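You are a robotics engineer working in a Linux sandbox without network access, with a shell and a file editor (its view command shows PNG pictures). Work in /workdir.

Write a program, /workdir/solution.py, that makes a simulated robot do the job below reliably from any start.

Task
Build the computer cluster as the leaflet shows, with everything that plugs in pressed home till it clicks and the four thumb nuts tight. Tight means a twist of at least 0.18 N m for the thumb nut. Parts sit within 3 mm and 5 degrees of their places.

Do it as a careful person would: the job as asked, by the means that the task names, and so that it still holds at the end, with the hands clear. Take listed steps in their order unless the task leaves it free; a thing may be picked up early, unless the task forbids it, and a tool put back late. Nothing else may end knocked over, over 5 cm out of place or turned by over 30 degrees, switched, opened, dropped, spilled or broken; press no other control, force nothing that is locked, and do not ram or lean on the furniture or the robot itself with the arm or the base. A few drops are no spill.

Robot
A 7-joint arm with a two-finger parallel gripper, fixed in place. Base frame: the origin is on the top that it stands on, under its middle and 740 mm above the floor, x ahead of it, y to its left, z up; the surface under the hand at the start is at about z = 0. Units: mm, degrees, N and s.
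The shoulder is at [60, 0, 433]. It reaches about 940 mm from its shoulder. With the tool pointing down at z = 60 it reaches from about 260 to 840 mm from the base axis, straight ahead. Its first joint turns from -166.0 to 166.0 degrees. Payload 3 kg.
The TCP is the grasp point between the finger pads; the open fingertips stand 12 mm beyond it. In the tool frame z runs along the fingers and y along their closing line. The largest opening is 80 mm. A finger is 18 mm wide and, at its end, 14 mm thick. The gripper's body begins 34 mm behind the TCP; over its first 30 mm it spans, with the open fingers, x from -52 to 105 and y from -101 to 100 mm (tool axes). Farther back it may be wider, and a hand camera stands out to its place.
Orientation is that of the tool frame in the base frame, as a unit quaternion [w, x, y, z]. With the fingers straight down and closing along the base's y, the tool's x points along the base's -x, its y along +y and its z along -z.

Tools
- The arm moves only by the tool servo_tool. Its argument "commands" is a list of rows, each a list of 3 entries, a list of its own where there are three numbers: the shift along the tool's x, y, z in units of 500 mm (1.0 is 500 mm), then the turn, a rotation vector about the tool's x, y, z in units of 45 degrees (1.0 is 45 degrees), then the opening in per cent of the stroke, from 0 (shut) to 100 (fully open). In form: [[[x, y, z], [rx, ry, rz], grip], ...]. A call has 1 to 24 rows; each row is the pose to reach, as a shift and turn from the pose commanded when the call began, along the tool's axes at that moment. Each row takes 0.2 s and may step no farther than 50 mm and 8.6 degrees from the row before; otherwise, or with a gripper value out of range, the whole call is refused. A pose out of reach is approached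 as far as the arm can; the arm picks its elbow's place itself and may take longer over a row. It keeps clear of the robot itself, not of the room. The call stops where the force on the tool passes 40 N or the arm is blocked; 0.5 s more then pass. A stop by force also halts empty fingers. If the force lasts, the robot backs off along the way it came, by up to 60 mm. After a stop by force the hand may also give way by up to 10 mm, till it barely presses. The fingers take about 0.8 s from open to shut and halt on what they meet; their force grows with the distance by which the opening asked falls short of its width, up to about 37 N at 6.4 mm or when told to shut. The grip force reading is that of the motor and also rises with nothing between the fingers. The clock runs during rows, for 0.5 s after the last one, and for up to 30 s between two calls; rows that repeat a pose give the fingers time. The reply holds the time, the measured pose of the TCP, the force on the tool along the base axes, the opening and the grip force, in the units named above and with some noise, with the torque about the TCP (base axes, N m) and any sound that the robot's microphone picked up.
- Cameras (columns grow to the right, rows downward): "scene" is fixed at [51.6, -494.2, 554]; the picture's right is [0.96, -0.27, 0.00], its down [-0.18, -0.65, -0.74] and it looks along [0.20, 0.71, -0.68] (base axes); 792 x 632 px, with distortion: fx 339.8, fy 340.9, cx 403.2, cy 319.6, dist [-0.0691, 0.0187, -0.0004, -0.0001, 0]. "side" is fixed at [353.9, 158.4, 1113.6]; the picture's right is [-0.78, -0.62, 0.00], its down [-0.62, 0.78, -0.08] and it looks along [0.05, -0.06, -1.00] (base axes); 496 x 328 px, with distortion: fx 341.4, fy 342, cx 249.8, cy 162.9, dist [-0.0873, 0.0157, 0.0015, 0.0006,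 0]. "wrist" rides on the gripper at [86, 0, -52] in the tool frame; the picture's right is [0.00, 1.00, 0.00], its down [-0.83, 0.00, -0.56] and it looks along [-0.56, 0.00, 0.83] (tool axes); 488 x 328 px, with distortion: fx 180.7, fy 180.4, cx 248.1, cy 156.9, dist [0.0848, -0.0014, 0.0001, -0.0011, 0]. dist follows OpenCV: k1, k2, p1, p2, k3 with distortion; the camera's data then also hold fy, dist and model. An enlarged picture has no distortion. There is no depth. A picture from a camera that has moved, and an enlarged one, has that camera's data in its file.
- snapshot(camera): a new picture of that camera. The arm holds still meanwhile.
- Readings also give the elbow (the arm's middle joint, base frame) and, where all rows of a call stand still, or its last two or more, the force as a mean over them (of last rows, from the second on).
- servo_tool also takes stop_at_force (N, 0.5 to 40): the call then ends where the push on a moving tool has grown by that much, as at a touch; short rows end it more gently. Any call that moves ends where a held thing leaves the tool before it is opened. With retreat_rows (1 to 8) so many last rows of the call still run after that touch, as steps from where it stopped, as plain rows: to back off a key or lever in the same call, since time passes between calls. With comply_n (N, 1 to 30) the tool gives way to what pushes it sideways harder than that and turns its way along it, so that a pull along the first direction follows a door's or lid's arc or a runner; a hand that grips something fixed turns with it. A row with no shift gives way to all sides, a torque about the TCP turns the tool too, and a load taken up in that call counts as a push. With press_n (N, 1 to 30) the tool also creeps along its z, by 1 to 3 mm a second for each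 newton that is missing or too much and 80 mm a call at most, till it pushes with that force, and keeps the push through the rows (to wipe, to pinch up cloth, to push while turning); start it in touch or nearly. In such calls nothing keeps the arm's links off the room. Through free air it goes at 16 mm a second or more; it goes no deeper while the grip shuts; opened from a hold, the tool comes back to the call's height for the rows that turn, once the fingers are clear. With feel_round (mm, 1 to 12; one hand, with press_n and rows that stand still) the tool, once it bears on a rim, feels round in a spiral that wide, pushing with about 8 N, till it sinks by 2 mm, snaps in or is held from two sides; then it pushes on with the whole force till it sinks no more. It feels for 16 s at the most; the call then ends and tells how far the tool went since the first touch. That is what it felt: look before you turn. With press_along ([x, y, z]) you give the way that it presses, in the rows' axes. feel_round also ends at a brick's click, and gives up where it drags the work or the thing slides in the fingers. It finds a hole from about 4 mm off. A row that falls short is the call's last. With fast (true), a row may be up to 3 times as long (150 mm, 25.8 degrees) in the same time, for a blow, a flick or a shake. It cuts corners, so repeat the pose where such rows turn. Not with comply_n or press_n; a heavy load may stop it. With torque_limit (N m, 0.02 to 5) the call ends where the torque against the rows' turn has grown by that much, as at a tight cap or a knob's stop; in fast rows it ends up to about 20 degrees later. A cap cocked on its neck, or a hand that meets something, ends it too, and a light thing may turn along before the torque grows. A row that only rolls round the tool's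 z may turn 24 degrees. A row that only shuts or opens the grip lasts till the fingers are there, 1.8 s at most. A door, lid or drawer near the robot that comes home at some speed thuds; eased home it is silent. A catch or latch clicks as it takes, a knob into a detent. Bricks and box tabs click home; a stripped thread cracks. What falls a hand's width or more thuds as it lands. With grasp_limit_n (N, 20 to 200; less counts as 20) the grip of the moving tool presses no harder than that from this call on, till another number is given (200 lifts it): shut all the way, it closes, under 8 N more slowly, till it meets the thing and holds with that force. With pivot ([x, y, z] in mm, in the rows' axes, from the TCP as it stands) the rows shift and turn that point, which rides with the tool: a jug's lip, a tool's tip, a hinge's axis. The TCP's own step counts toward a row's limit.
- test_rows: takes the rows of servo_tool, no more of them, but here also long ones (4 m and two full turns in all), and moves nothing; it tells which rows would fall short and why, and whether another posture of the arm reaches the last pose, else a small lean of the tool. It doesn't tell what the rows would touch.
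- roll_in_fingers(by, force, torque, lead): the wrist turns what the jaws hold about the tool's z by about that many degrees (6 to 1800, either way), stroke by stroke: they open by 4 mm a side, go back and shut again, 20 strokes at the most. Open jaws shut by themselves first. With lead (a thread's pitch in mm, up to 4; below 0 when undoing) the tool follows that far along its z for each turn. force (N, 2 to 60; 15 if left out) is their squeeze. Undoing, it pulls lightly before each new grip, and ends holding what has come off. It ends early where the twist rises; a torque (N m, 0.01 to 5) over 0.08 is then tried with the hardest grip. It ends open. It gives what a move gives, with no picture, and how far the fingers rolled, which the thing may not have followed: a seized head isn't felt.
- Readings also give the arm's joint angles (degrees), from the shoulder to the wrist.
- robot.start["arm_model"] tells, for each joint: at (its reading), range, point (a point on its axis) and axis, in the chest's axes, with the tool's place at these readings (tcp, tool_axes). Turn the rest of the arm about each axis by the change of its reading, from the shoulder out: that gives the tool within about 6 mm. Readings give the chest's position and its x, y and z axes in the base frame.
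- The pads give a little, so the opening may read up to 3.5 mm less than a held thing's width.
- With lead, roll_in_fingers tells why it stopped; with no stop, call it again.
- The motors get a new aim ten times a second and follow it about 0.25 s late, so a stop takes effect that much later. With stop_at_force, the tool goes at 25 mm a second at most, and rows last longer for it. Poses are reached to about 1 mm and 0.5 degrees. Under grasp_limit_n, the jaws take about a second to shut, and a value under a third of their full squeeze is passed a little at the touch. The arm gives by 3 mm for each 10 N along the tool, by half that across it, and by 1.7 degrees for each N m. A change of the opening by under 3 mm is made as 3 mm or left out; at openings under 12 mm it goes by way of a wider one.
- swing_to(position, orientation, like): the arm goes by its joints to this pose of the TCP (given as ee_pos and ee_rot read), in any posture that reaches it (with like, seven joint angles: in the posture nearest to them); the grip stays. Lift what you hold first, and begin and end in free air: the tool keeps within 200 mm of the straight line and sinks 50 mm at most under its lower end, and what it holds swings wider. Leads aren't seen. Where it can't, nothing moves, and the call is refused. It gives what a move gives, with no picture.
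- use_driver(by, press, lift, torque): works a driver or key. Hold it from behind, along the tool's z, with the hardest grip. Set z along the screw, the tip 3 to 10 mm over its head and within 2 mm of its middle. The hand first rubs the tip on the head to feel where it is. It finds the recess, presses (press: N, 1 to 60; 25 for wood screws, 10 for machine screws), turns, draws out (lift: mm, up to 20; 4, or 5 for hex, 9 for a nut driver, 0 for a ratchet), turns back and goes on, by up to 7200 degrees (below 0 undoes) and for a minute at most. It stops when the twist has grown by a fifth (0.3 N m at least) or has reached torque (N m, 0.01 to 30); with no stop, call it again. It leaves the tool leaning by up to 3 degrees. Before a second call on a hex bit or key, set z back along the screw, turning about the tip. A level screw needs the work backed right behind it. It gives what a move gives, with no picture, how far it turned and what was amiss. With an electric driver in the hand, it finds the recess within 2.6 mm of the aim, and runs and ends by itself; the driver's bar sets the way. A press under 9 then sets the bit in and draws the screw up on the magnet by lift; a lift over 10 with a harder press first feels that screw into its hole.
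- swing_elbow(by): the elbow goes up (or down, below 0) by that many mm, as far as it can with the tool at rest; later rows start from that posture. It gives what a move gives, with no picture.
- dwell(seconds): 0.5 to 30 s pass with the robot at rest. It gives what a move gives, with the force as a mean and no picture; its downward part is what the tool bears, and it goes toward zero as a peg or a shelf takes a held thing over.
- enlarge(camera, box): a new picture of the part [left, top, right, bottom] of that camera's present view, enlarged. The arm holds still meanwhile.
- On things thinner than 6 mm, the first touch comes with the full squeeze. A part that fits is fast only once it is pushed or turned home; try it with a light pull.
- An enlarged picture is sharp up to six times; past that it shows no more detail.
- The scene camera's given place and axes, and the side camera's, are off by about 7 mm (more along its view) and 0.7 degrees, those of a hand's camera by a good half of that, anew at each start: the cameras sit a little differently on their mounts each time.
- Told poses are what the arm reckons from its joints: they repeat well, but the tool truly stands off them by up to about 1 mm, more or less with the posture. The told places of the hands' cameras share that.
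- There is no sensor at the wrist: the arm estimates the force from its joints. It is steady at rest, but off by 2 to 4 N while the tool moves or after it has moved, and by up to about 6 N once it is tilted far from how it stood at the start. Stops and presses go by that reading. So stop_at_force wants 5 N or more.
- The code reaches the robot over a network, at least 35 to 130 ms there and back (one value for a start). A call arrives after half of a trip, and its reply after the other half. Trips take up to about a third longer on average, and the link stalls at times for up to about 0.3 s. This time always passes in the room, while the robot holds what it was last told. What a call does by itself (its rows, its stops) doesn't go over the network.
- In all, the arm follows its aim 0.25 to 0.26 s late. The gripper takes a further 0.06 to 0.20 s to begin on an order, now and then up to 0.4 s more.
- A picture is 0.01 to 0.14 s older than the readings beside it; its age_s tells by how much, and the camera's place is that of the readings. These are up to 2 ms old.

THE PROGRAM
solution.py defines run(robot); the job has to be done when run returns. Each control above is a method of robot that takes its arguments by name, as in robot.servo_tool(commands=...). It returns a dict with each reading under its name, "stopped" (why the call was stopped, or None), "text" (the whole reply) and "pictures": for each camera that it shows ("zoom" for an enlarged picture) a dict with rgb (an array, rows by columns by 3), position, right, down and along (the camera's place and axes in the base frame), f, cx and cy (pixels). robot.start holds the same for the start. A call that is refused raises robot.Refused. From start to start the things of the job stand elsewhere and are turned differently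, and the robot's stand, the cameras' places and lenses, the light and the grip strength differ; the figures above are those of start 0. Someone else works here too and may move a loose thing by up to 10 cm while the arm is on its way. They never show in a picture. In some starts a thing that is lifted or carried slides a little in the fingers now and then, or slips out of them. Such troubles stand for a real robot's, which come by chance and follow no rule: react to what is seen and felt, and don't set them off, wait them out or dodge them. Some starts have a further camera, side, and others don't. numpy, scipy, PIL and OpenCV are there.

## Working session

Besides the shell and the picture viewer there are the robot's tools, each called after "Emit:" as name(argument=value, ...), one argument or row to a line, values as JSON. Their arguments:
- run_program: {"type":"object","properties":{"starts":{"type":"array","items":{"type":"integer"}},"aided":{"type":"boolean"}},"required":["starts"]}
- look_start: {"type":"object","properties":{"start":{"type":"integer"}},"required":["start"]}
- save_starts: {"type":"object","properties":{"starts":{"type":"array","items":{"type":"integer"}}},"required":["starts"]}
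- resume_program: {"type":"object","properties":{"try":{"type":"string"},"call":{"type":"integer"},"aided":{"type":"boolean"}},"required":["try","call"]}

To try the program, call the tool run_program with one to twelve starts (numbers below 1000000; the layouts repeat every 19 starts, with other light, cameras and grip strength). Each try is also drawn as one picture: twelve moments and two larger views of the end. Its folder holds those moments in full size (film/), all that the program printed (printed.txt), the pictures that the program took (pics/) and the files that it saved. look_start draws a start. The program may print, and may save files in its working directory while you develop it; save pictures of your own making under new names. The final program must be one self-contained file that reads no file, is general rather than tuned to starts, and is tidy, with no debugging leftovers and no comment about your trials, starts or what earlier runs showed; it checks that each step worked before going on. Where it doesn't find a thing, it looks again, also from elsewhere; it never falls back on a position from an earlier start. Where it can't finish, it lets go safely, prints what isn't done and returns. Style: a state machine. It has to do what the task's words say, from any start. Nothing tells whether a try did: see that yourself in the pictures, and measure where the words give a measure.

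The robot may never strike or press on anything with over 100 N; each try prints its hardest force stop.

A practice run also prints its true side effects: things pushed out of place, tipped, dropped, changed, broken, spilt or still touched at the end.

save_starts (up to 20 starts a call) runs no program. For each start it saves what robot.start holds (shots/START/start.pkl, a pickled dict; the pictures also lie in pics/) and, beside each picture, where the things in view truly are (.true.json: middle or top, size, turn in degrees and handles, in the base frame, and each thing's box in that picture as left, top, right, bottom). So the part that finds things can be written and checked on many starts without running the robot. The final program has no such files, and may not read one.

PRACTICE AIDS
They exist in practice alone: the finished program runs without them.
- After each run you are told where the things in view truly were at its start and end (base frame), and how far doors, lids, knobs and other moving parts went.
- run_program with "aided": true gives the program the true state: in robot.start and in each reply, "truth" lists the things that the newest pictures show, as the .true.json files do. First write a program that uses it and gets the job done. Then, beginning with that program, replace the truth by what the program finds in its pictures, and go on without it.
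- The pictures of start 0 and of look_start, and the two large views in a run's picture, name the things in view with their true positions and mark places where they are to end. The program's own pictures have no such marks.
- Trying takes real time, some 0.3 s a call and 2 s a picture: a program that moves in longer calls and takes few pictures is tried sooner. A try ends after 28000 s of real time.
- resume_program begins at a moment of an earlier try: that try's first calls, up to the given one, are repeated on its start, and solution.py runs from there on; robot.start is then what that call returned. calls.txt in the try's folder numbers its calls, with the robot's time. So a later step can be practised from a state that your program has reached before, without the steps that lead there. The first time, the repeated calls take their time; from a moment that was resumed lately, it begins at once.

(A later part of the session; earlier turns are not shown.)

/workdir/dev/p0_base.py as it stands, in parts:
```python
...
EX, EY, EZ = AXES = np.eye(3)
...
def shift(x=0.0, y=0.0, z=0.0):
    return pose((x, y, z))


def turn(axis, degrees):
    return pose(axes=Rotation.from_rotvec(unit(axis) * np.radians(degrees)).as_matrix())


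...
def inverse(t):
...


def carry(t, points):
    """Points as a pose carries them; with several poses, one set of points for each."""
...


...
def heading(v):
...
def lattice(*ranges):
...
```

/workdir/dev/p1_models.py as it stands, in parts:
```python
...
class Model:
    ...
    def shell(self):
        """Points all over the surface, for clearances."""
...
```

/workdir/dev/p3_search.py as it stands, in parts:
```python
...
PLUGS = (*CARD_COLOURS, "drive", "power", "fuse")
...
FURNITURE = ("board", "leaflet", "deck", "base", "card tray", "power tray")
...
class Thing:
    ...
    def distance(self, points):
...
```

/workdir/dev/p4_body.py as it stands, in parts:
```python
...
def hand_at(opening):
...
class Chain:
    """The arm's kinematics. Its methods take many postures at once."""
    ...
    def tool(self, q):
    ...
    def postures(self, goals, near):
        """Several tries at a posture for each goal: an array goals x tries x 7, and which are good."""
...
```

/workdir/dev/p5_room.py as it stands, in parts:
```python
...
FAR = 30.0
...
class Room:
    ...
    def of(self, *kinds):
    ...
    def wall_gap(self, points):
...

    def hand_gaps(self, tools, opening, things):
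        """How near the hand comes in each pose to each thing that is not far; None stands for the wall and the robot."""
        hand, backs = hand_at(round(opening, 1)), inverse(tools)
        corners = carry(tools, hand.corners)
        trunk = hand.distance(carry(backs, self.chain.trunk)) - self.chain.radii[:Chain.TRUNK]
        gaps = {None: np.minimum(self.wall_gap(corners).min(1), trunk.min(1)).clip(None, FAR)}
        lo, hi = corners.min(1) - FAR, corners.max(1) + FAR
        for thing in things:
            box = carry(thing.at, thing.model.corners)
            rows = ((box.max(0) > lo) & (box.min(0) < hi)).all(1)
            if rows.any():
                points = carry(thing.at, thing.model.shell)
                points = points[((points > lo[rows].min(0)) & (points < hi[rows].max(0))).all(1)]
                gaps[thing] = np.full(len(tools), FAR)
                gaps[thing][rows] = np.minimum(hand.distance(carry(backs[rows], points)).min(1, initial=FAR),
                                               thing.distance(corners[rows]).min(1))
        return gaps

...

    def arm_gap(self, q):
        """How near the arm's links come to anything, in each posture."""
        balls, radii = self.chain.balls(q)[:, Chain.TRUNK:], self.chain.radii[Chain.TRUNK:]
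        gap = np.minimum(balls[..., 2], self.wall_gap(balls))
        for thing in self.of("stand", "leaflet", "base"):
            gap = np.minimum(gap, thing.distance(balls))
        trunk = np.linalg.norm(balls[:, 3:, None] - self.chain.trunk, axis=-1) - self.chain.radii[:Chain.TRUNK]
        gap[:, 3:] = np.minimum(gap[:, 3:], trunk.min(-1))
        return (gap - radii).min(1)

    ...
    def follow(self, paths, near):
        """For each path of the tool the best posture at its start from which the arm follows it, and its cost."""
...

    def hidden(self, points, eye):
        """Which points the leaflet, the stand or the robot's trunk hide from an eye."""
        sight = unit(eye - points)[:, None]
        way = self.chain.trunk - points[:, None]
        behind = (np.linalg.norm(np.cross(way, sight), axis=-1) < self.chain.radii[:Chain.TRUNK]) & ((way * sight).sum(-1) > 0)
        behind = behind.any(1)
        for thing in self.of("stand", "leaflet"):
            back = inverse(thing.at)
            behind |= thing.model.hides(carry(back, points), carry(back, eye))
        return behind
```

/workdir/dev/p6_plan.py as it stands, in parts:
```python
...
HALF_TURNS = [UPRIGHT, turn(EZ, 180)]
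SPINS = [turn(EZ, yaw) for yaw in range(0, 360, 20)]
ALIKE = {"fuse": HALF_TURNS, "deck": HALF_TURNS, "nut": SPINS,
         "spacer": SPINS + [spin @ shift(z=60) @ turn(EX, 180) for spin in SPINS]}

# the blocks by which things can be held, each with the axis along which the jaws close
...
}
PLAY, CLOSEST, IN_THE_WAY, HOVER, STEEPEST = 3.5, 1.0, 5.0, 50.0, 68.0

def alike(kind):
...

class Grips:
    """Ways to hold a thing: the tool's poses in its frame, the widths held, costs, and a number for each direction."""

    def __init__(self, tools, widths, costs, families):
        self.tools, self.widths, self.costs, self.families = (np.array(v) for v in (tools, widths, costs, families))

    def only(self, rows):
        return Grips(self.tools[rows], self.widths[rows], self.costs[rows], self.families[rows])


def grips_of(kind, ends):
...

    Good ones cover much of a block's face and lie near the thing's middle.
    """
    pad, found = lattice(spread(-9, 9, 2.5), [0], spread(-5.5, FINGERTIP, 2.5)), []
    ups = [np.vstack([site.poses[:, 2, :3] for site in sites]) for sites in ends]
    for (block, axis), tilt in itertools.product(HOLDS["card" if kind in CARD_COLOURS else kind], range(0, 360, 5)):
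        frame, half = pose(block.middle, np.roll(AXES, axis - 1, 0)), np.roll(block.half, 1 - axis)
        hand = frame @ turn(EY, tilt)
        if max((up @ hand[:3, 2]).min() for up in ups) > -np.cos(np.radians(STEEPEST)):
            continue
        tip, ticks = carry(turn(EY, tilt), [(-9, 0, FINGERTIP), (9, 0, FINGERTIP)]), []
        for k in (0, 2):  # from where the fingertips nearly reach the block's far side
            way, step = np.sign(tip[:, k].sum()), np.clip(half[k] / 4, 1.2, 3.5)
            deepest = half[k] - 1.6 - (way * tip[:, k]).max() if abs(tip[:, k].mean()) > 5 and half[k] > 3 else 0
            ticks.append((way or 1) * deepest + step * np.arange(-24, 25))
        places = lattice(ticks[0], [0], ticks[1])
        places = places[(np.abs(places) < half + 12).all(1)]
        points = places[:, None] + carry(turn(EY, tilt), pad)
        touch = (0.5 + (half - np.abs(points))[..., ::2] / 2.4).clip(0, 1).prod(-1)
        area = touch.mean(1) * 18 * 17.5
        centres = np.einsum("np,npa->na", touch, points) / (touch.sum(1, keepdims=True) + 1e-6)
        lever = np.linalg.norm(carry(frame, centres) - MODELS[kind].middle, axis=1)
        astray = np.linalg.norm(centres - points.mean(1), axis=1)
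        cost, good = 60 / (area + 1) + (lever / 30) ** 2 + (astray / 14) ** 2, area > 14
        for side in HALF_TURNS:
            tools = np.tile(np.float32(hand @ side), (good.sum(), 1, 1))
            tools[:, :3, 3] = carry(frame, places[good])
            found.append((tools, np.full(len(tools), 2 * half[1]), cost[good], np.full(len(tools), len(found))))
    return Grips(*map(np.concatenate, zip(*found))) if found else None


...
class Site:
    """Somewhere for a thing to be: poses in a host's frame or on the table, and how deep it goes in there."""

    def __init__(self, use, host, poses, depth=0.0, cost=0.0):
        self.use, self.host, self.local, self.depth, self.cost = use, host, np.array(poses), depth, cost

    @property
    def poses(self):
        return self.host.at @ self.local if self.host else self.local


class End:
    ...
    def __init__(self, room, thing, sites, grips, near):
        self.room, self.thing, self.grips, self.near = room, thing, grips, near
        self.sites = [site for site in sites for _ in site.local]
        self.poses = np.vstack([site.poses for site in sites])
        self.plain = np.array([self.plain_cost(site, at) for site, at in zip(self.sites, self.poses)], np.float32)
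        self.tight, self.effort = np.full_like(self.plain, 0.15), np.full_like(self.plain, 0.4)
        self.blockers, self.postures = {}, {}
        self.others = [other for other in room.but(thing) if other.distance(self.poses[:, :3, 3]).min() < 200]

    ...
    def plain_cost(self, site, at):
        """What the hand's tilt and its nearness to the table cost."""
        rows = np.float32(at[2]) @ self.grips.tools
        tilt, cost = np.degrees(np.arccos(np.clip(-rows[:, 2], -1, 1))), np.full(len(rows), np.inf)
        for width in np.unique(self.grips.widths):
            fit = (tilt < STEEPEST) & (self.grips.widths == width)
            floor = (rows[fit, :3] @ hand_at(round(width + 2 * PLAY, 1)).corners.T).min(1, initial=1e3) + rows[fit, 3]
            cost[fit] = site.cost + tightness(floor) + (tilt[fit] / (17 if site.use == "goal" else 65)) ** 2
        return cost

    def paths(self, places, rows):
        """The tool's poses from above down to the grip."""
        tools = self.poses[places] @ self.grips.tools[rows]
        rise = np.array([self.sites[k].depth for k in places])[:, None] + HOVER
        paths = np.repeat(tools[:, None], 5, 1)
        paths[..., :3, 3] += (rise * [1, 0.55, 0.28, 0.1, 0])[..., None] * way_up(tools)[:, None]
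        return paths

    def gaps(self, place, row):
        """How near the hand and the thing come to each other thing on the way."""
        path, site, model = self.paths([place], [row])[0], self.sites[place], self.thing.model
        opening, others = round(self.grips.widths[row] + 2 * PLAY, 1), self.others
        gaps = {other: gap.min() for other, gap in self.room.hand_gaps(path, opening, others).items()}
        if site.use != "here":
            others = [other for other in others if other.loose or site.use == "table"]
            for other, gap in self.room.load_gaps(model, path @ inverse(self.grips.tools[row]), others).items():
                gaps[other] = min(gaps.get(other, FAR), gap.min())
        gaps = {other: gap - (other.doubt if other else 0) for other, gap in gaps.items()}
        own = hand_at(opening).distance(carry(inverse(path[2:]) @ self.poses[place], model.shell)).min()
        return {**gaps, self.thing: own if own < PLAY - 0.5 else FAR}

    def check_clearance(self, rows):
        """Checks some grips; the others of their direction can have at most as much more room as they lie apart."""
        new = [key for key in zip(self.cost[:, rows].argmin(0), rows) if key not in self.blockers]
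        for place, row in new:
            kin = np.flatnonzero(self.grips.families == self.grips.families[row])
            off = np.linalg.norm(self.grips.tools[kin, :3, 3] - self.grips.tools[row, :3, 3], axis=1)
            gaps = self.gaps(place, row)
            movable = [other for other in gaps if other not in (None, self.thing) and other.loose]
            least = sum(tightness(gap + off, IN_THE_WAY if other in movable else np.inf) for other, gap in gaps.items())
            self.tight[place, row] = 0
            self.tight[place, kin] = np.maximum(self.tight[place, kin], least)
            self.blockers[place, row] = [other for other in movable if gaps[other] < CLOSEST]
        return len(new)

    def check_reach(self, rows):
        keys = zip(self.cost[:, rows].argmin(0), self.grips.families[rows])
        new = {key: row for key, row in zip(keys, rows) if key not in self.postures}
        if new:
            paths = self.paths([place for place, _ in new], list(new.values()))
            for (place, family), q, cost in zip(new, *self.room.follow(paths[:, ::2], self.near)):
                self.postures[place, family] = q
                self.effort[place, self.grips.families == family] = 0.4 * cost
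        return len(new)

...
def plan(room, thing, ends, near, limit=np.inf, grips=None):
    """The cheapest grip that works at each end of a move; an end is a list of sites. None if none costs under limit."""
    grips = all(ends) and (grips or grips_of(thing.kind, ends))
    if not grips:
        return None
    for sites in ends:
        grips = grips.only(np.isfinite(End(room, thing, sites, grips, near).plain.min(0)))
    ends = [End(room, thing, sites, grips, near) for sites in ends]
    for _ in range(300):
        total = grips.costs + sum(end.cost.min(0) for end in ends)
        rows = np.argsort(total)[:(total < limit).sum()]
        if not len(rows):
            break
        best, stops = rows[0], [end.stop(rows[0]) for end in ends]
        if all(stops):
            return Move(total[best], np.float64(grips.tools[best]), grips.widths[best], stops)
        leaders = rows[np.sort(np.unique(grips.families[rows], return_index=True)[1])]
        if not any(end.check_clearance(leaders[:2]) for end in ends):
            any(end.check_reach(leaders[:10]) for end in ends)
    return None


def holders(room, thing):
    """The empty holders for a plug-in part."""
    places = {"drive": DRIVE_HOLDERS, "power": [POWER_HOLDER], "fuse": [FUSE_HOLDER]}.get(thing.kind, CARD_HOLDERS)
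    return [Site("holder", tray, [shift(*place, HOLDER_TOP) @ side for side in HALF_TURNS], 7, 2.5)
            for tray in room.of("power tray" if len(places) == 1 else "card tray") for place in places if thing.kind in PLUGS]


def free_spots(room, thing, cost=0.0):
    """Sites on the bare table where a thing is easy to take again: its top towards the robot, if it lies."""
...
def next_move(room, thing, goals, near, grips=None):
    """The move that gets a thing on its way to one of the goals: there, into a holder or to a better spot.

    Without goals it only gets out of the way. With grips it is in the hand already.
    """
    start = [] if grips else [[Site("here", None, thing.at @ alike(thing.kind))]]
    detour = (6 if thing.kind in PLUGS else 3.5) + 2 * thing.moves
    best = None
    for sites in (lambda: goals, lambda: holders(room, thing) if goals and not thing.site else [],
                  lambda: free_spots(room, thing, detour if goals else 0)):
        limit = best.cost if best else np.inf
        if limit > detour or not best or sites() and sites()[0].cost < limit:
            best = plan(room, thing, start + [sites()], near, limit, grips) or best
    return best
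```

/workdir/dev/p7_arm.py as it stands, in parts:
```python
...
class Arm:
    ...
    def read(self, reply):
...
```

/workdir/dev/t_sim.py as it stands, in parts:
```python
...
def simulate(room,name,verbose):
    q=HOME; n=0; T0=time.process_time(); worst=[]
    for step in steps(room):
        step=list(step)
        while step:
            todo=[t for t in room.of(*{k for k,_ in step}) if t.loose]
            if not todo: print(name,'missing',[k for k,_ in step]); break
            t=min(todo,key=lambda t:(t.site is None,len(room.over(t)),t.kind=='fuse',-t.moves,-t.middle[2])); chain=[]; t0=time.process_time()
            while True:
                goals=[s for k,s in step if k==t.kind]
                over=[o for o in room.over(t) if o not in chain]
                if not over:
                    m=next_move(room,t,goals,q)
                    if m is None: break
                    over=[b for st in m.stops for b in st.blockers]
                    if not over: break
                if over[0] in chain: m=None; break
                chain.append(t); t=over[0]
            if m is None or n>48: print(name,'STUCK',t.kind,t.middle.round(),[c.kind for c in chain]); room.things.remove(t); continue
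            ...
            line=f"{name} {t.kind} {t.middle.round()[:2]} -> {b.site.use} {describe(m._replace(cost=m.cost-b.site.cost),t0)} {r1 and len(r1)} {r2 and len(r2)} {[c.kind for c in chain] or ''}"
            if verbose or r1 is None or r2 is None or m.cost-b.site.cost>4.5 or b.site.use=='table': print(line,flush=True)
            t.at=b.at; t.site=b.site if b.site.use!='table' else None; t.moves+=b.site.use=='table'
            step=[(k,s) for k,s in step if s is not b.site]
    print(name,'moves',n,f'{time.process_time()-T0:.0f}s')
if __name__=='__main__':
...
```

```bash
cd /workdir/dev; python3 - <<'E'
s=open('p5_room.py').read()
a=s.index('    def hand_gaps('); b=s.index('    def arm_gap(')
s=s[:a]+'''    def hand_gaps(self, tools, opening, things, far=FAR):
        """How near the hand comes in each pose to each thing that is not far; None stands for the wall and the robot."""
        hand, backs = hand_at(round(opening, 1)), inverse(tools)
        corners = carry(tools, hand.corners)
        balls = hand.distance(carry(backs, np.vstack([self.chain.trunk] + [thing.middle for thing in things]))).T
        trunk = balls[:Chain.TRUNK] - self.chain.radii[:Chain.TRUNK, None]
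        gaps = {None: np.minimum(self.wall_gap(corners).min(1), trunk.min(0)).clip(None, FAR)}
        lo, hi = corners.min(1) - far, corners.max(1) + far
        for thing, distances in zip(things, balls[Chain.TRUNK:]):
            rows = distances < thing.model.radius + far
            if rows.any():
                points = carry(thing.at, thing.model.shell)
                rows &= ((points.max(0) > lo) & (points.min(0) < hi)).all(1)
            if rows.any():
                points = points[((points > lo[rows].min(0)) & (points < hi[rows].max(0))).all(1)]
                gaps[thing] = np.full(len(tools), FAR)
                gaps[thing][rows] = np.minimum(hand.distance(carry(backs[rows], points)).min(1, initial=FAR),
                                               thing.distance(corners[rows]).min(1))
        return gaps

    def load_gaps(self, model, poses, things, far=FAR):
        """The same for a thing in the hand."""
        points = carry(poses, model.shell[::1 + len(model.shell) // 400])
        lo, hi = points.min(1) - far, points.max(1) + far
        gaps = {None: self.wall_gap(points).min(1).clip(None, FAR)}
        for thing in things:
            box = carry(thing.at, thing.model.corners)
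            rows = ((box.max(0) > lo) & (box.min(0) < hi)).all(1)
            if rows.any():
                gaps[thing] = np.full(len(poses), FAR)
                gaps[thing][rows] = thing.distance(points[rows]).min(1).clip(None, FAR)
        return gaps

'''+s[b:]
s=s.replace('''    def hidden(self, points, eye):
        """Which points the leaflet, the stand or the robot's trunk hide from an eye."""''','''    def hidden(self, points, eye, things=()):
        """Which points the leaflet, the stand, the robot's trunk or some more things hide from an eye."""''')
s=s.replace('''        for thing in self.of("stand", "leaflet"):
            back''','''        for thing in [*self.of("stand", "leaflet"), *things]:
            back''')
open('p5_room.py','w').write(s)
s=open('p6_plan.py').read()
s=s.replace('''        self.tight, self.effort = np.full_like(self.plain, 0.15), np.full_like(self.plain, 0.4)
''','''        self.tight, self.effort = np.full_like(self.plain, UNCHECKED), np.full_like(self.plain, UNCHECKED)
        self.cost = self.plain + self.tight + self.effort
''')
s=s.replace('''    @property
    def cost(self):
        return self.plain + self.tight + self.effort

''','')
s=s.replace("PLAY, CLOSEST, IN_THE_WAY, HOVER, STEEPEST = 3.5, 1.0, 5.0, 50.0, 68.0","PLAY, CLOSEST, HOVER = 3.5, 1.0, 50.0\nIN_THE_WAY, UNCHECKED = 5.0, 0.45\nCAMERA = np.array([86.0, 0.0, -52.0])")
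s=s.replace('''        self.use, self.host, self.local, self.depth, self.cost = use, host, np.array(poses), depth, cost
''','''        self.use, self.host, self.local, self.depth, self.cost = use, host, np.array(poses), depth, cost
        self.steepest, self.easy_tilt = (32, 17) if use == "goal" else (68, 65)
''')
s=s.replace("(tilt < STEEPEST)","(tilt < site.steepest)").replace('''(17 if site.use == "goal" else 65)''',"site.easy_tilt")
s=s.replace('''        if max((up @ hand[:3, 2]).min() for up in ups) > -np.cos(np.radians(STEEPEST)):''','''        if any((up @ hand[:3, 2]).min() > -np.cos(np.radians(sites[0].steepest)) for up, sites in zip(ups, ends)):''')
s=s.replace("self.room.hand_gaps(path, opening, others)","self.room.hand_gaps(path, opening, others, 12)").replace("inverse(self.grips.tools[row]), others)","inverse(self.grips.tools[row]), others, 12)")
s=s.replace('''            self.tight[place, row] = 0
            self.tight[place, kin] = np.maximum(self.tight[place, kin], least)
''','''            self.tight[place, kin] = np.maximum(self.tight[place, kin], least + UNCHECKED)
            self.tight[place, row] = least[kin == row][0]
            self.cost[place] = self.plain[place] + self.tight[place] + self.effort[place]
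''')
old=s[s.index("            for (place, family), q, cost in zip(new"):s.index("        return len(new)\n\n    def stop")]
new='''            for (place, family), path, q, cost in zip(new, paths, *self.room.follow(paths[:, ::2], self.near)):
                mouth = carry(self.poses[place], (self.sites[place].depth - 6) * EZ + lattice([-4, 4], [-8, 8], [8]))
                screens = [other for other in self.others if other.kind not in FURNITURE]
                blind = self.room.hidden(mouth, carry(path[2], CAMERA), screens).mean() if self.sites[place].host else 0
                self.postures[place, family] = q
                self.effort[place, self.grips.families == family] = 0.4 * cost + 1.5 * blind
            self.cost = self.plain + self.tight + self.effort
'''
s=s.replace(old,new)
s=s.replace("check_reach(leaders[:10])","check_reach(leaders[:12])")
s=s.replace('''    for sites in (lambda: goals, lambda: holders(room, thing) if goals and not thing.site else [],
                  lambda: free_spots(room, thing, detour if goals else 0)):
        limit = best.cost if best else np.inf
        if limit > detour or not best or sites() and sites()[0].cost < limit:
            best = plan(room, thing, start + [sites()], near, limit, grips) or best
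    return best
''','''    for sites in (goals, holders(room, thing) if goals and not thing.site else []):
        best = plan(room, thing, start + [sites], near, best.cost if best else 20, grips) or best
    if not best or best.cost > detour + 1:
        best = plan(room, thing, start + [free_spots(room, thing, detour)], near, best.cost if best else 30, grips) or best
    return best
''')
s=s.replace('detour = (6 if thing.kind in PLUGS else 3.5) + 2 * thing.moves','detour = {"fuse": 9, "drive": 7}.get(thing.kind, 6 if thing.kind in PLUGS else 3.5) + 2 * thing.moves')
open('p6_plan.py','w').write(s)
s=open('t_sim.py').read()
s=s.replace("t.kind=='fuse'","t.kind=='power'").replace("m.cost-b.site.cost>4.5","m.cost-b.site.cost>{'fuse':7,'drive':5}.get(t.kind,4)")
open('t_sim.py','w').write(s)
E
python3 t_sim.py v 4 > /tmp/a.txt & python3 t_sim.py q 9 1; wait; cat /tmp/a.txt
```

```text
9 drive [286. 243.] -> table 3.6 w29 tcp[13  0  4] 20° 20° 0.9s 1 2 ['board']
9 drive [152. 374.] -> table 3.1 w29 tcp[11  0  1] -2° 0° 0.6s 1 1 ['board']
9 blue [437. 140.] -> holder 4.4 w44 tcp[19  0 29] -30° 60° 1.2s 5 5 
9 red [525. 310.] -> holder 3.0 w44 tcp[19  0 30] -35° 55° 0.9s None None 
9 drive [432.  85.] -> table 1.9 w29 tcp[12  0 15] 1° 0° 0.8s 2 2 
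9 drive [386. 199.] -> holder 7.0 w29 tcp[16  0 22] -25° 65° 0.9s 3 2 
9 fuse [ 292. -408.] -> table 3.0 w18 tcp[11  0  5] 1° nan° 0.8s 2 1 
9 spacer [ 353. -434.] -> table 0.7 w15 tcp[ 0  0 35] -0° 0° 1.4s 1 1 ['fuse']
9 fuse [ 368. -326.] -> table 6.6 w18 tcp[13  0 13] -40° 50° 2.7s 1 5 
9 fuse [ 368. -326.] -> table 6.6 w18 tcp[13  0 13] -40° 50° 2.6s 1 5 
9 fuse [ 368. -326.] -> table 6.6 w18 tcp[13  0 13] -40° 50° 2.4s 1 5 
9 fuse [ 368. -326.] -> table 6.6 w18 tcp[13  0 13] -40° 50° 2.5s 1 5 
9 fuse [ 368. -326.] -> table 6.6 w18 tcp[13  0 13] -40° 50° 2.7s 1 5 
9 fuse [ 368. -326.] -> table 6.6 w18 tcp[13  0 13] -40° 50° 2.7s 1 5 
9 STUCK fuse [ 368. -326.   17.] []
9 missing ['fuse']
9 spacer [ 325. -500.] -> table 1.0 w15 tcp[ 0  0 35] 0° 0° 6.3s 4 [] 
9 spacer [ 325. -500.] -> table 0.6 w15 tcp[ 0  0 35] 0° 0° 6.0s [] [] 
9 spacer [ 325. -500.] -> table 0.6 w15 tcp[ 0  0 35] 0° 0° 6.0s [] [] 
9 spacer [ 325. -500.] -> table 0.6 w15 tcp[ 0  0 35] 0° 0° 6.1s [] [] 
9 spacer [ 325. -500.] -> table 0.6 w15 tcp[ 0  0 35] 0° 0° 6.0s [] [] 
9 spacer [ 325. -500.] -> table 0.6 w15 tcp[ 0  0 35] 0° 0° 5.5s [] [] 
9 spacer [ 325. -500.] -> table 0.6 w15 tcp[ 0  0 35] 0° 0° 5.5s [] [] 
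9 spacer [ 325. -500.] -> table 0.6 w15 tcp[ 0  0 35] 0° 0° 5.7s [] [] 
9 spacer [ 325. -500.] -> table 0.6 w15 tcp[ 0  0 35] 0° 0° 5.6s [] [] 
9 spacer [ 325. -500.] -> table 0.6 w15 tcp[ 0  0 35] 0° 0° 6.0s [] [] 
9 spacer [ 325. -500.] -> table 0.6 w15 tcp[ 0  0 35] 0° 0° 5.7s [] [] 
9 spacer [ 325. -500.] -> table 0.6 w15 tcp[ 0  0 35] 0° 0° 4.0s [] [] 
9 STUCK spacer [ 325. -500.   30.] []
9 STUCK spacer [ 444. -232.   34.] []
9 STUCK spacer [ 386. -159.   34.] []
9 STUCK spacer [ 303. -302.   30.] []
9 missing ['spacer', 'spacer', 'spacer', 'spacer']
9 STUCK deck [ 170. -254.   12.] []
9 missing ['deck']
9 STUCK nut [407. -46.   8.] []
9 STUCK nut [470. -91.   8.] []
9 STUCK nut [478.  -2.   8.] []
9 STUCK nut [ 543. -203.    8.] []
9 missing ['nut', 'nut', 'nut', 'nut']
9 moves 49 130s
1 red [277. 297.] -> table 1.3 w44 tcp[16  0 18] 11° 0° 0.9s 2 1 
1 red [ 75. 475.] -> holder 4.3 w44 tcp[17  0 23] -35° 55° 0.8s 2 3 
1 blue [381.  91.] -> table 3.4 w44 tcp[17  0  0] 19° 20° 1.5s 2 2 
1 blue [ 75. 475.] -> holder 4.2 w44 tcp[17  0 23] -35° 55° 0.4s 2 3 
1 drive [449.  71.] -> table 1.8 w29 tcp[12  0 15] 0° 0° 0.9s 2 2 
1 missing ['drive']
1 fuse [371.   3.] -> table 8.0 w18 tcp[14  0  7] 38° 40° 1.6s 2 2 
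1 nut [ 354. -379.] -> table 1.7 w25 tcp[ 0  0 19] -1° 0° 1.6s 3 3 ['fuse']
1 fuse [ 368. -226.] -> table 3.7 w7 tcp[ 0  9 18] -40° 50° 2.4s 2 3 
1 fuse [ 368. -226.] -> table 3.6 w7 tcp[ 0  9 18] -40° 50° 1.8s 1 3 
1 fuse [ 368. -226.] -> table 3.6 w7 tcp[ 0  9 18] -40° 50° 2.4s 1 3 
1 fuse [ 368. -226.] -> table 3.6 w7 tcp[ 0  9 18] -40° 50° 2.3s 1 3 
1 fuse [ 368. -226.] -> table 3.6 w7 tcp[ 0  9 18] -40° 50° 2.8s 1 3 
1 fuse [ 368. -226.] -> table 3.6 w7 tcp[ 0  9 18] -40° 50° 2.3s 1 3 
1 STUCK fuse [ 368. -226.   17.] []
1 missing ['fuse']
1 spacer [386. 143.] -> table 1.4 w15 tcp[ 0  0 35] 0° 0° 4.8s 2 2 
1 spacer [225. 450.] -> table 0.6 w15 tcp[ 0  0 35] 0° 0° 3.4s [] [] 
1 spacer [225. 450.] -> table 0.6 w15 tcp[ 0  0 35] 0° 0° 4.7s [] [] 
1 spacer [225. 450.] -> table 0.6 w15 tcp[ 0  0 35] 0° 0° 4.3s [] [] 
1 spacer [225. 450.] -> table 0.6 w15 tcp[ 0  0 35] 0° 0° 6.0s [] [] 
1 spacer [225. 450.] -> table 0.6 w15 tcp[ 0  0 35] 0° 0° 5.3s [] [] 
1 spacer [225. 450.] -> table 0.6 w15 tcp[ 0  0 35] 0° 0° 6.0s [] [] 
1 spacer [225. 450.] -> table 0.6 w15 tcp[ 0  0 35] 0° 0° 5.2s [] [] 
1 spacer [225. 450.] -> table 0.6 w15 tcp[ 0  0 35] 0° 0° 5.4s [] [] 
1 spacer [225. 450.] -> table 0.6 w15 tcp[ 0  0 35] 0° 0° 5.4s [] [] 
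1 spacer [225. 450.] -> table 0.6 w15 tcp[ 0  0 35] 0° 0° 4.9s [] [] 
1 spacer [225. 450.] -> table 0.6 w15 tcp[ 0  0 35] 0° 0° 4.8s [] [] 
1 spacer [225. 450.] -> table 0.6 w15 tcp[ 0  0 35] 0° 0° 5.7s [] [] 
1 STUCK spacer [225. 450.  30.] []
1 spacer [471.  13.] -> table 0.9 w15 tcp[ 0  0 35] 0° 0° 5.8s 2 2 
1 STUCK spacer [225. 450.  30.] []
1 STUCK spacer [182. 184.  30.] []
1 missing ['spacer', 'spacer', 'spacer', 'spacer']
1 STUCK deck [ 248. -114.   12.] []
1 missing ['deck']
1 STUCK nut [100. 475.   8.] []
1 STUCK nut [ 594. -164.    8.] []
1 STUCK nut [ 430. -325.    8.] []
1 STUCK nut [ 543. -111.    8.] []
1 missing ['nut', 'nut', 'nut', 'nut']
1 moves 49 125s
4 drive [281. 606.] -> table 1.9 w29 tcp[12  0 15] -3° 5° 0.4s 2 1 ['board']
4 board [248. 664.] -> goal 1.4 w13 tcp[ 8  4 17] 5° 5° 0.3s 1 2 
4 yellow [488. 677.] -> table 2.9 w44 tcp[17  0 21] 29° 20° 2.1s 1 2 
4 yellow [200. 700.] -> holder 3.4 w44 tcp[17  0 29] -25° 65° 1.0s 2 2 
4 yellow [429. 597.] -> goal 1.1 w16 tcp[ 4  0 21] 0° 0° 0.5s 2 2 
4 blue [482. 508.] -> table 1.2 w44 tcp[16  0 18] 3° 0° 0.9s 2 1 
4 blue [200. 700.] -> holder 3.8 w44 tcp[17  0 29] -25° 65° 1.0s 2 2 
4 blue [429. 597.] -> goal 1.6 w16 tcp[ 4  0 32] 0° 0° 0.6s 2 2 
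4 purple [530. 674.] -> table 3.1 w36 tcp[18 18 18] -21° -20° 1.7s 2 2 
4 purple [200. 700.] -> holder 3.6 w44 tcp[17  0 29] -25° 65° 1.0s 2 2 
4 purple [429. 597.] -> goal 1.7 w16 tcp[ 4  0 32] 0° 0° 0.7s 2 2 
4 red [367. 765.] -> holder 3.7 w44 tcp[19  0 22] -30° 60° 0.8s 2 2 
4 red [429. 597.] -> goal 1.6 w16 tcp[ 4  0 32] 0° 0° 0.7s 2 2 
4 drive [ 75. 525.] -> holder 4.2 w29 tcp[11  0 32] -25° 65° 0.7s 2 2 
4 drive [364. 697.] -> goal 1.5 w10 tcp[ 0  0 32] 5° 5° 0.8s 2 2 
4 drive [474. 579.] -> table 3.0 w29 tcp[13  0 29] 3° -15° 0.8s 2 2 
4 drive [ 75. 525.] -> holder 4.6 w29 tcp[13  0 19] -35° 55° 0.5s 2 2 
4 drive [364. 697.] -> goal 1.4 w10 tcp[ 0  0 32] 5° 5° 0.6s 2 2 
4 drive [439. 417.] -> table 1.7 w29 tcp[12  0 15] 2° 0° 0.9s 2 2 
4 drive [ 75. 525.] -> holder 4.2 w29 tcp[11  0 32] -25° 65° 0.5s 1 2 
4 drive [364. 697.] -> goal 1.5 w10 tcp[ 0  0 32] 5° 5° 0.7s 2 2 
4 drive [171. 352.] -> holder 4.6 w29 tcp[14  0 24] 50° -40° 0.7s 2 2 
4 drive [364. 649.] -> goal 1.4 w10 tcp[ 0  0 32] -5° -5° 0.6s 2 2 
4 fuse [ 349. -132.] -> holder 8.0 w18 tcp[-14   0  13] 50° -40° 0.9s 2 2 
4 fuse [368. -27.] -> table 3.7 w7 tcp[ 0  9 18] -40° 50° 2.8s 2 6 
4 fuse [ 500. -175.] -> holder 3.5 w7 tcp[ 0 -9 18] 50° -40° 0.5s [] 4 
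4 fuse [368. -27.] -> table 3.5 w7 tcp[ 0  9 18] -40° 50° 2.7s 1 6 
4 fuse [ 500. -175.] -> holder 3.5 w7 tcp[ 0 -9 18] 50° -40° 0.6s [] 4 
4 fuse [368. -27.] -> table 3.5 w7 tcp[ 0  9 18] -40° 50° 2.8s 1 6 
4 fuse [ 500. -175.] -> holder 3.5 w7 tcp[ 0 -9 18] 50° -40° 0.6s [] 4 
4 fuse [368. -27.] -> table 3.5 w7 tcp[ 0  9 18] -40° 50° 2.8s 1 6 
4 fuse [ 500. -175.] -> holder 3.5 w7 tcp[ 0 -9 18] 50° -40° 0.5s [] 4 
4 fuse [368. -27.] -> table 3.5 w7 tcp[ 0  9 18] -40° 50° 2.8s 1 6 
4 fuse [ 500. -175.] -> holder 3.5 w7 tcp[ 0 -9 18] 50° -40° 0.5s [] 4 
4 fuse [368. -27.] -> table 3.5 w7 tcp[ 0  9 18] -40° 50° 2.7s 1 6 
4 fuse [ 500. -175.] -> holder 3.5 w7 tcp[ 0 -9 18] 50° -40° 0.5s [] 4 
4 fuse [368. -27.] -> table 3.5 w7 tcp[ 0  9 18] -40° 50° 2.5s 1 6 
4 fuse [ 500. -175.] -> holder 3.5 w7 tcp[ 0 -9 18] 50° -40° 0.5s [] 4 
4 STUCK fuse [368. -27.  17.] []
4 power [560.  67.] -> holder 3.2 w38 tcp[11  0 21] -24° 65° 0.4s 2 3 
4 power [422. -26.] -> goal 1.8 w38 tcp[-2  0 22] 10° 10° 0.9s 2 2 
4 missing ['fuse']
4 spacer [414. 159.] -> table 1.0 w15 tcp[ 0  0 35] 0° 0° 5.9s 2 2 
4 spacer [100. 500.] -> table 0.6 w15 tcp[ 0  0 35] 0° 0° 6.6s [] [] 
4 spacer [100. 500.] -> table 0.6 w15 tcp[ 0  0 35] 0° 0° 5.8s [] [] 
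4 spacer [100. 500.] -> table 0.6 w15 tcp[ 0  0 35] 0° 0° 5.4s [] [] 
4 spacer [100. 500.] -> table 0.6 w15 tcp[ 0  0 35] 0° 0° 5.8s [] [] 
4 spacer [100. 500.] -> table 0.6 w15 tcp[ 0  0 35] 0° 0° 5.6s [] [] 
4 spacer [100. 500.] -> table 0.6 w15 tcp[ 0  0 35] 0° 0° 5.0s [] [] 
4 spacer [100. 500.] -> table 0.6 w15 tcp[ 0  0 35] 0° 0° 5.8s [] [] 
4 spacer [100. 500.] -> table 0.6 w15 tcp[ 0  0 35] 0° 0° 5.8s [] [] 
4 STUCK spacer [100. 500.  30.] []
4 STUCK spacer [ 291. -174.   30.] []
4 STUCK spacer [481. 121.  30.] []
4 STUCK spacer [492. 208.  29.] []
4 missing ['spacer', 'spacer', 'spacer', 'spacer']
4 STUCK deck [236.  84.  12.] []
4 missing ['deck']
4 STUCK nut [438. 270.   8.] []
4 STUCK nut [482. 161.   8.] []
4 STUCK nut [267. -94.   8.] []
4 STUCK nut [409. 336.   8.] []
4 missing ['nut', 'nut', 'nut', 'nut']
4 moves 49 121s/workdir/dev/t_plan.py:20: RuntimeWarning: invalid value encountered in arccos
  tool=st.at@m.grip; out+=f' {np.degrees(np.arccos(-tool[2,2]))*np.sign(tool[2,0]+1e-3):.0f}°'+(str([b.kind for b in st.blockers]) if st.blockers else '')
```

```bash
cd /workdir/dev; python3 - <<'E'
s=open('p6_plan.py').read()
s=s.replace('''        self.tight, self.effort = np.full_like(self.plain, UNCHECKED), np.full_like(self.plain, UNCHECKED)
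        self.cost = self.plain + self.tight + self.effort
''','''        self.tight, self.effort = np.full_like(self.plain, -1), np.full_like(self.plain, 0.45)
        self.cost = self.plain
''')
s=s.replace('''            self.tight[place, kin] = np.maximum(self.tight[place, kin], least + UNCHECKED)
            self.tight[place, row] = least[kin == row][0]
            self.cost[place] = self.plain[place] + self.tight[place] + self.effort[place]
''','''            self.tight[place, kin] = np.maximum(self.tight[place, kin], least + 0.25)
            self.tight[place, row] = least[kin == row][0]
''')
s=s.replace('''            self.cost = self.plain + self.tight + self.effort
        return''','''        return''')
s=s.replace('''    def paths(self, places, rows):''','''    def least_costs(self, guess):
        """Each grip's cost in its best pose; guess stands for the clearance of directions that weren't looked at."""
        self.cost = self.plain + np.where(self.tight < 0, np.float32(guess), self.tight) + self.effort
        return self.cost.min(0)

    def paths(self, places, rows):''')
s=s.replace('''    for _ in range(300):
        total = grips.costs + sum(end.cost.min(0) for end in ends)
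        rows = np.argsort(total)[:(total < limit).sum()]
''','''    for tries in range(400):
        hopeful = grips.costs + sum(end.least_costs(0.3) for end in ends)
        total = grips.costs + sum(end.least_costs(0.3 + tries / 60) for end in ends)
        rows = np.flatnonzero(hopeful < limit)
        rows = rows[np.argsort(total[rows])]
''')
s=s.replace("check_clearance(leaders[:2])","check_clearance(leaders[:1])")
s=s.replace("IN_THE_WAY, UNCHECKED = 5.0, 0.45","IN_THE_WAY = 5.0")
s=s.replace('''SPINS = [turn(EZ, yaw) for yaw in range(0, 360, 20)]
ALIKE = {"fuse": HALF_TURNS, "deck": HALF_TURNS, "nut": SPINS,
         "spacer": SPINS + [spin @ shift(z=60) @ turn(EX, 180) for spin in SPINS]}
''','''SPINS = [turn(EZ, yaw) for yaw in range(0, 360, 30)]
ALIKE = {"fuse": HALF_TURNS, "deck": HALF_TURNS, "nut": SPINS, "spacer": SPINS}
''')
s=s.replace('''        for side in HALF_TURNS:
            tools = np.tile''','''        for side in HALF_TURNS[:1 if kind in ALIKE else 2]:
            tools = np.tile''')
s=s.replace('''    start = [] if grips else [[Site("here", None, thing.at @ alike(thing.kind))]]
''','''    start = [] if grips else [[Site("here", None, guises(thing))]]
''')
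s=s.replace('''class Grips:''','''def guises(thing):
    """The poses that a thing may as well be said to have. Round things get a level y axis."""
    at = thing.at
    if thing.kind in ("spacer", "nut"):
        at = at @ turn(EZ, heading(at[2, :2]))
    ends = [at, at @ shift(z=60) @ turn(EX, 180)] if thing.kind == "spacer" else [at]
    return np.vstack([end @ alike(thing.kind) for end in ends if end[2, 2] > -0.5 or len(ends) == 1])


class Grips:''')
open('p6_plan.py','w').write(s)
s=open('t_sim.py').read()
s=s.replace("n>48","t.moves>2").replace("goals=[s for k,s in step if k==t.kind]","goals=[s for k,s in step if k==t.kind][:1]")
s=s.replace("or b.site.use=='table':","or (b.site.use=='table' and t.moves):").replace("print(name,'moves',n,","print(name,'moves',n,'staged',sum(t.moves for t in room.things),")
open('t_sim.py','w').write(s)
s=open('t_plan.py').read()
s=s.replace("-tool[2,2]","-tool[2,2].clip(-1,1)"); s=s[:s.index('def holders')]
open('t_plan.py','w').write(s)
E
python3 t_sim.py q 4 10 11 12 > /tmp/a.txt & python3 t_sim.py q 9 1 14 15; wait; cat /tmp/a.txt
```

```text
9 blue [437. 140.] -> holder 4.4 w44 tcp[19  0 29] -30° 60° 0.9s 5 5 
9 drive [386. 199.] -> holder 7.0 w29 tcp[16  0 22] -25° 65° 1.0s 2 2 
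9 power [ 573. -307.] -> holder 4.1 w38 tcp[11  0 15] -30° 60° 0.5s 3 3 
9 moves 35 staged 5 23s
1 missing ['drive']
1 fuse [371.   3.] -> table 7.9 w18 tcp[14  0  7] 38° 40° 1.2s 2 3 
1 missing ['spacer']
1 moves 32 staged 5 24s
14 board [ 87. 293.] -> goal 4.6 w13 tcp[-32  18  20] -0° 0° 0.7s 2 3 
14 yellow [520. 322.] -> holder 4.2 w44 tcp[18  0 22] -25° 65° 0.5s 4 2 
14 power [ 398. -127.] -> holder 4.1 w38 tcp[16  0 17] 56° -35° 0.6s 3 2 
14 spacer [ 496. -227.] -> table 4.0 w15 tcp[10  0 36] -30° 60° 0.9s 2 4 
14 nut [387. -45.] -> goal 4.5 w25 tcp[-7  0 20] -9° -10° 1.0s 2 2 
14 moves 35 staged 5 23s
15 fuse [425. 325.] -> table 2.5 w18 tcp[11  0  6] 0° 0° 0.6s 1 [] 
15 fuse [425. 325.] -> table 2.4 w18 tcp[11  0  6] 0° 0° 0.8s 1 [] 
15 STUCK fuse [425. 325.   3.] []
15 missing ['fuse']
15 deck [ 186. -120.] -> goal 2.4 w14 tcp[ 0 21 22] -5° -5° 1.2s 3 None 
15 moves 38 staged 7 29s
4 fuse [ 349. -132.] -> holder 8.1 w18 tcp[-14   0  13] 50° -40° 0.7s 2 3 
4 moves 36 staged 6 25s
10 yellow [449. 198.] -> table 4.3 w36 tcp[23  0 18] 13° 0° 2.6s 1 1 
10 red [389.  78.] -> holder 4.1 w44 tcp[18  0 22] -25° 65° 0.6s 2 2 
10 fuse [ 275. -500.] -> holder 7.1 w18 tcp[-13   0  13] 50° -40° 0.3s 2 2 
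10 moves 35 staged 5 27s
11 spacer [ 375. -275.] -> table 0.7 w15 tcp[ 0  0 35] 0° 0° 1.2s [] [] ['fuse']
11 spacer [ 375. -275.] -> table 0.7 w15 tcp[ 0  0 35] 0° 0° 1.1s [] [] ['fuse']
11 STUCK spacer [ 375. -275.   30.] ['fuse']
11 missing ['spacer']
11 nut [ 405. -170.] -> table 4.8 w25 tcp[ 6  0 21] -35° 55° 0.4s 2 2 
11 missing ['nut']
11 moves 39 staged 8 31s
12 drive [459. 243.] -> holder 5.1 w29 tcp[12  0 29] -28° 65° 0.7s 2 3 
12 STUCK fuse [ 609. -211.    2.] []
12 missing ['fuse']
12 moves 31 staged 3 23s
```

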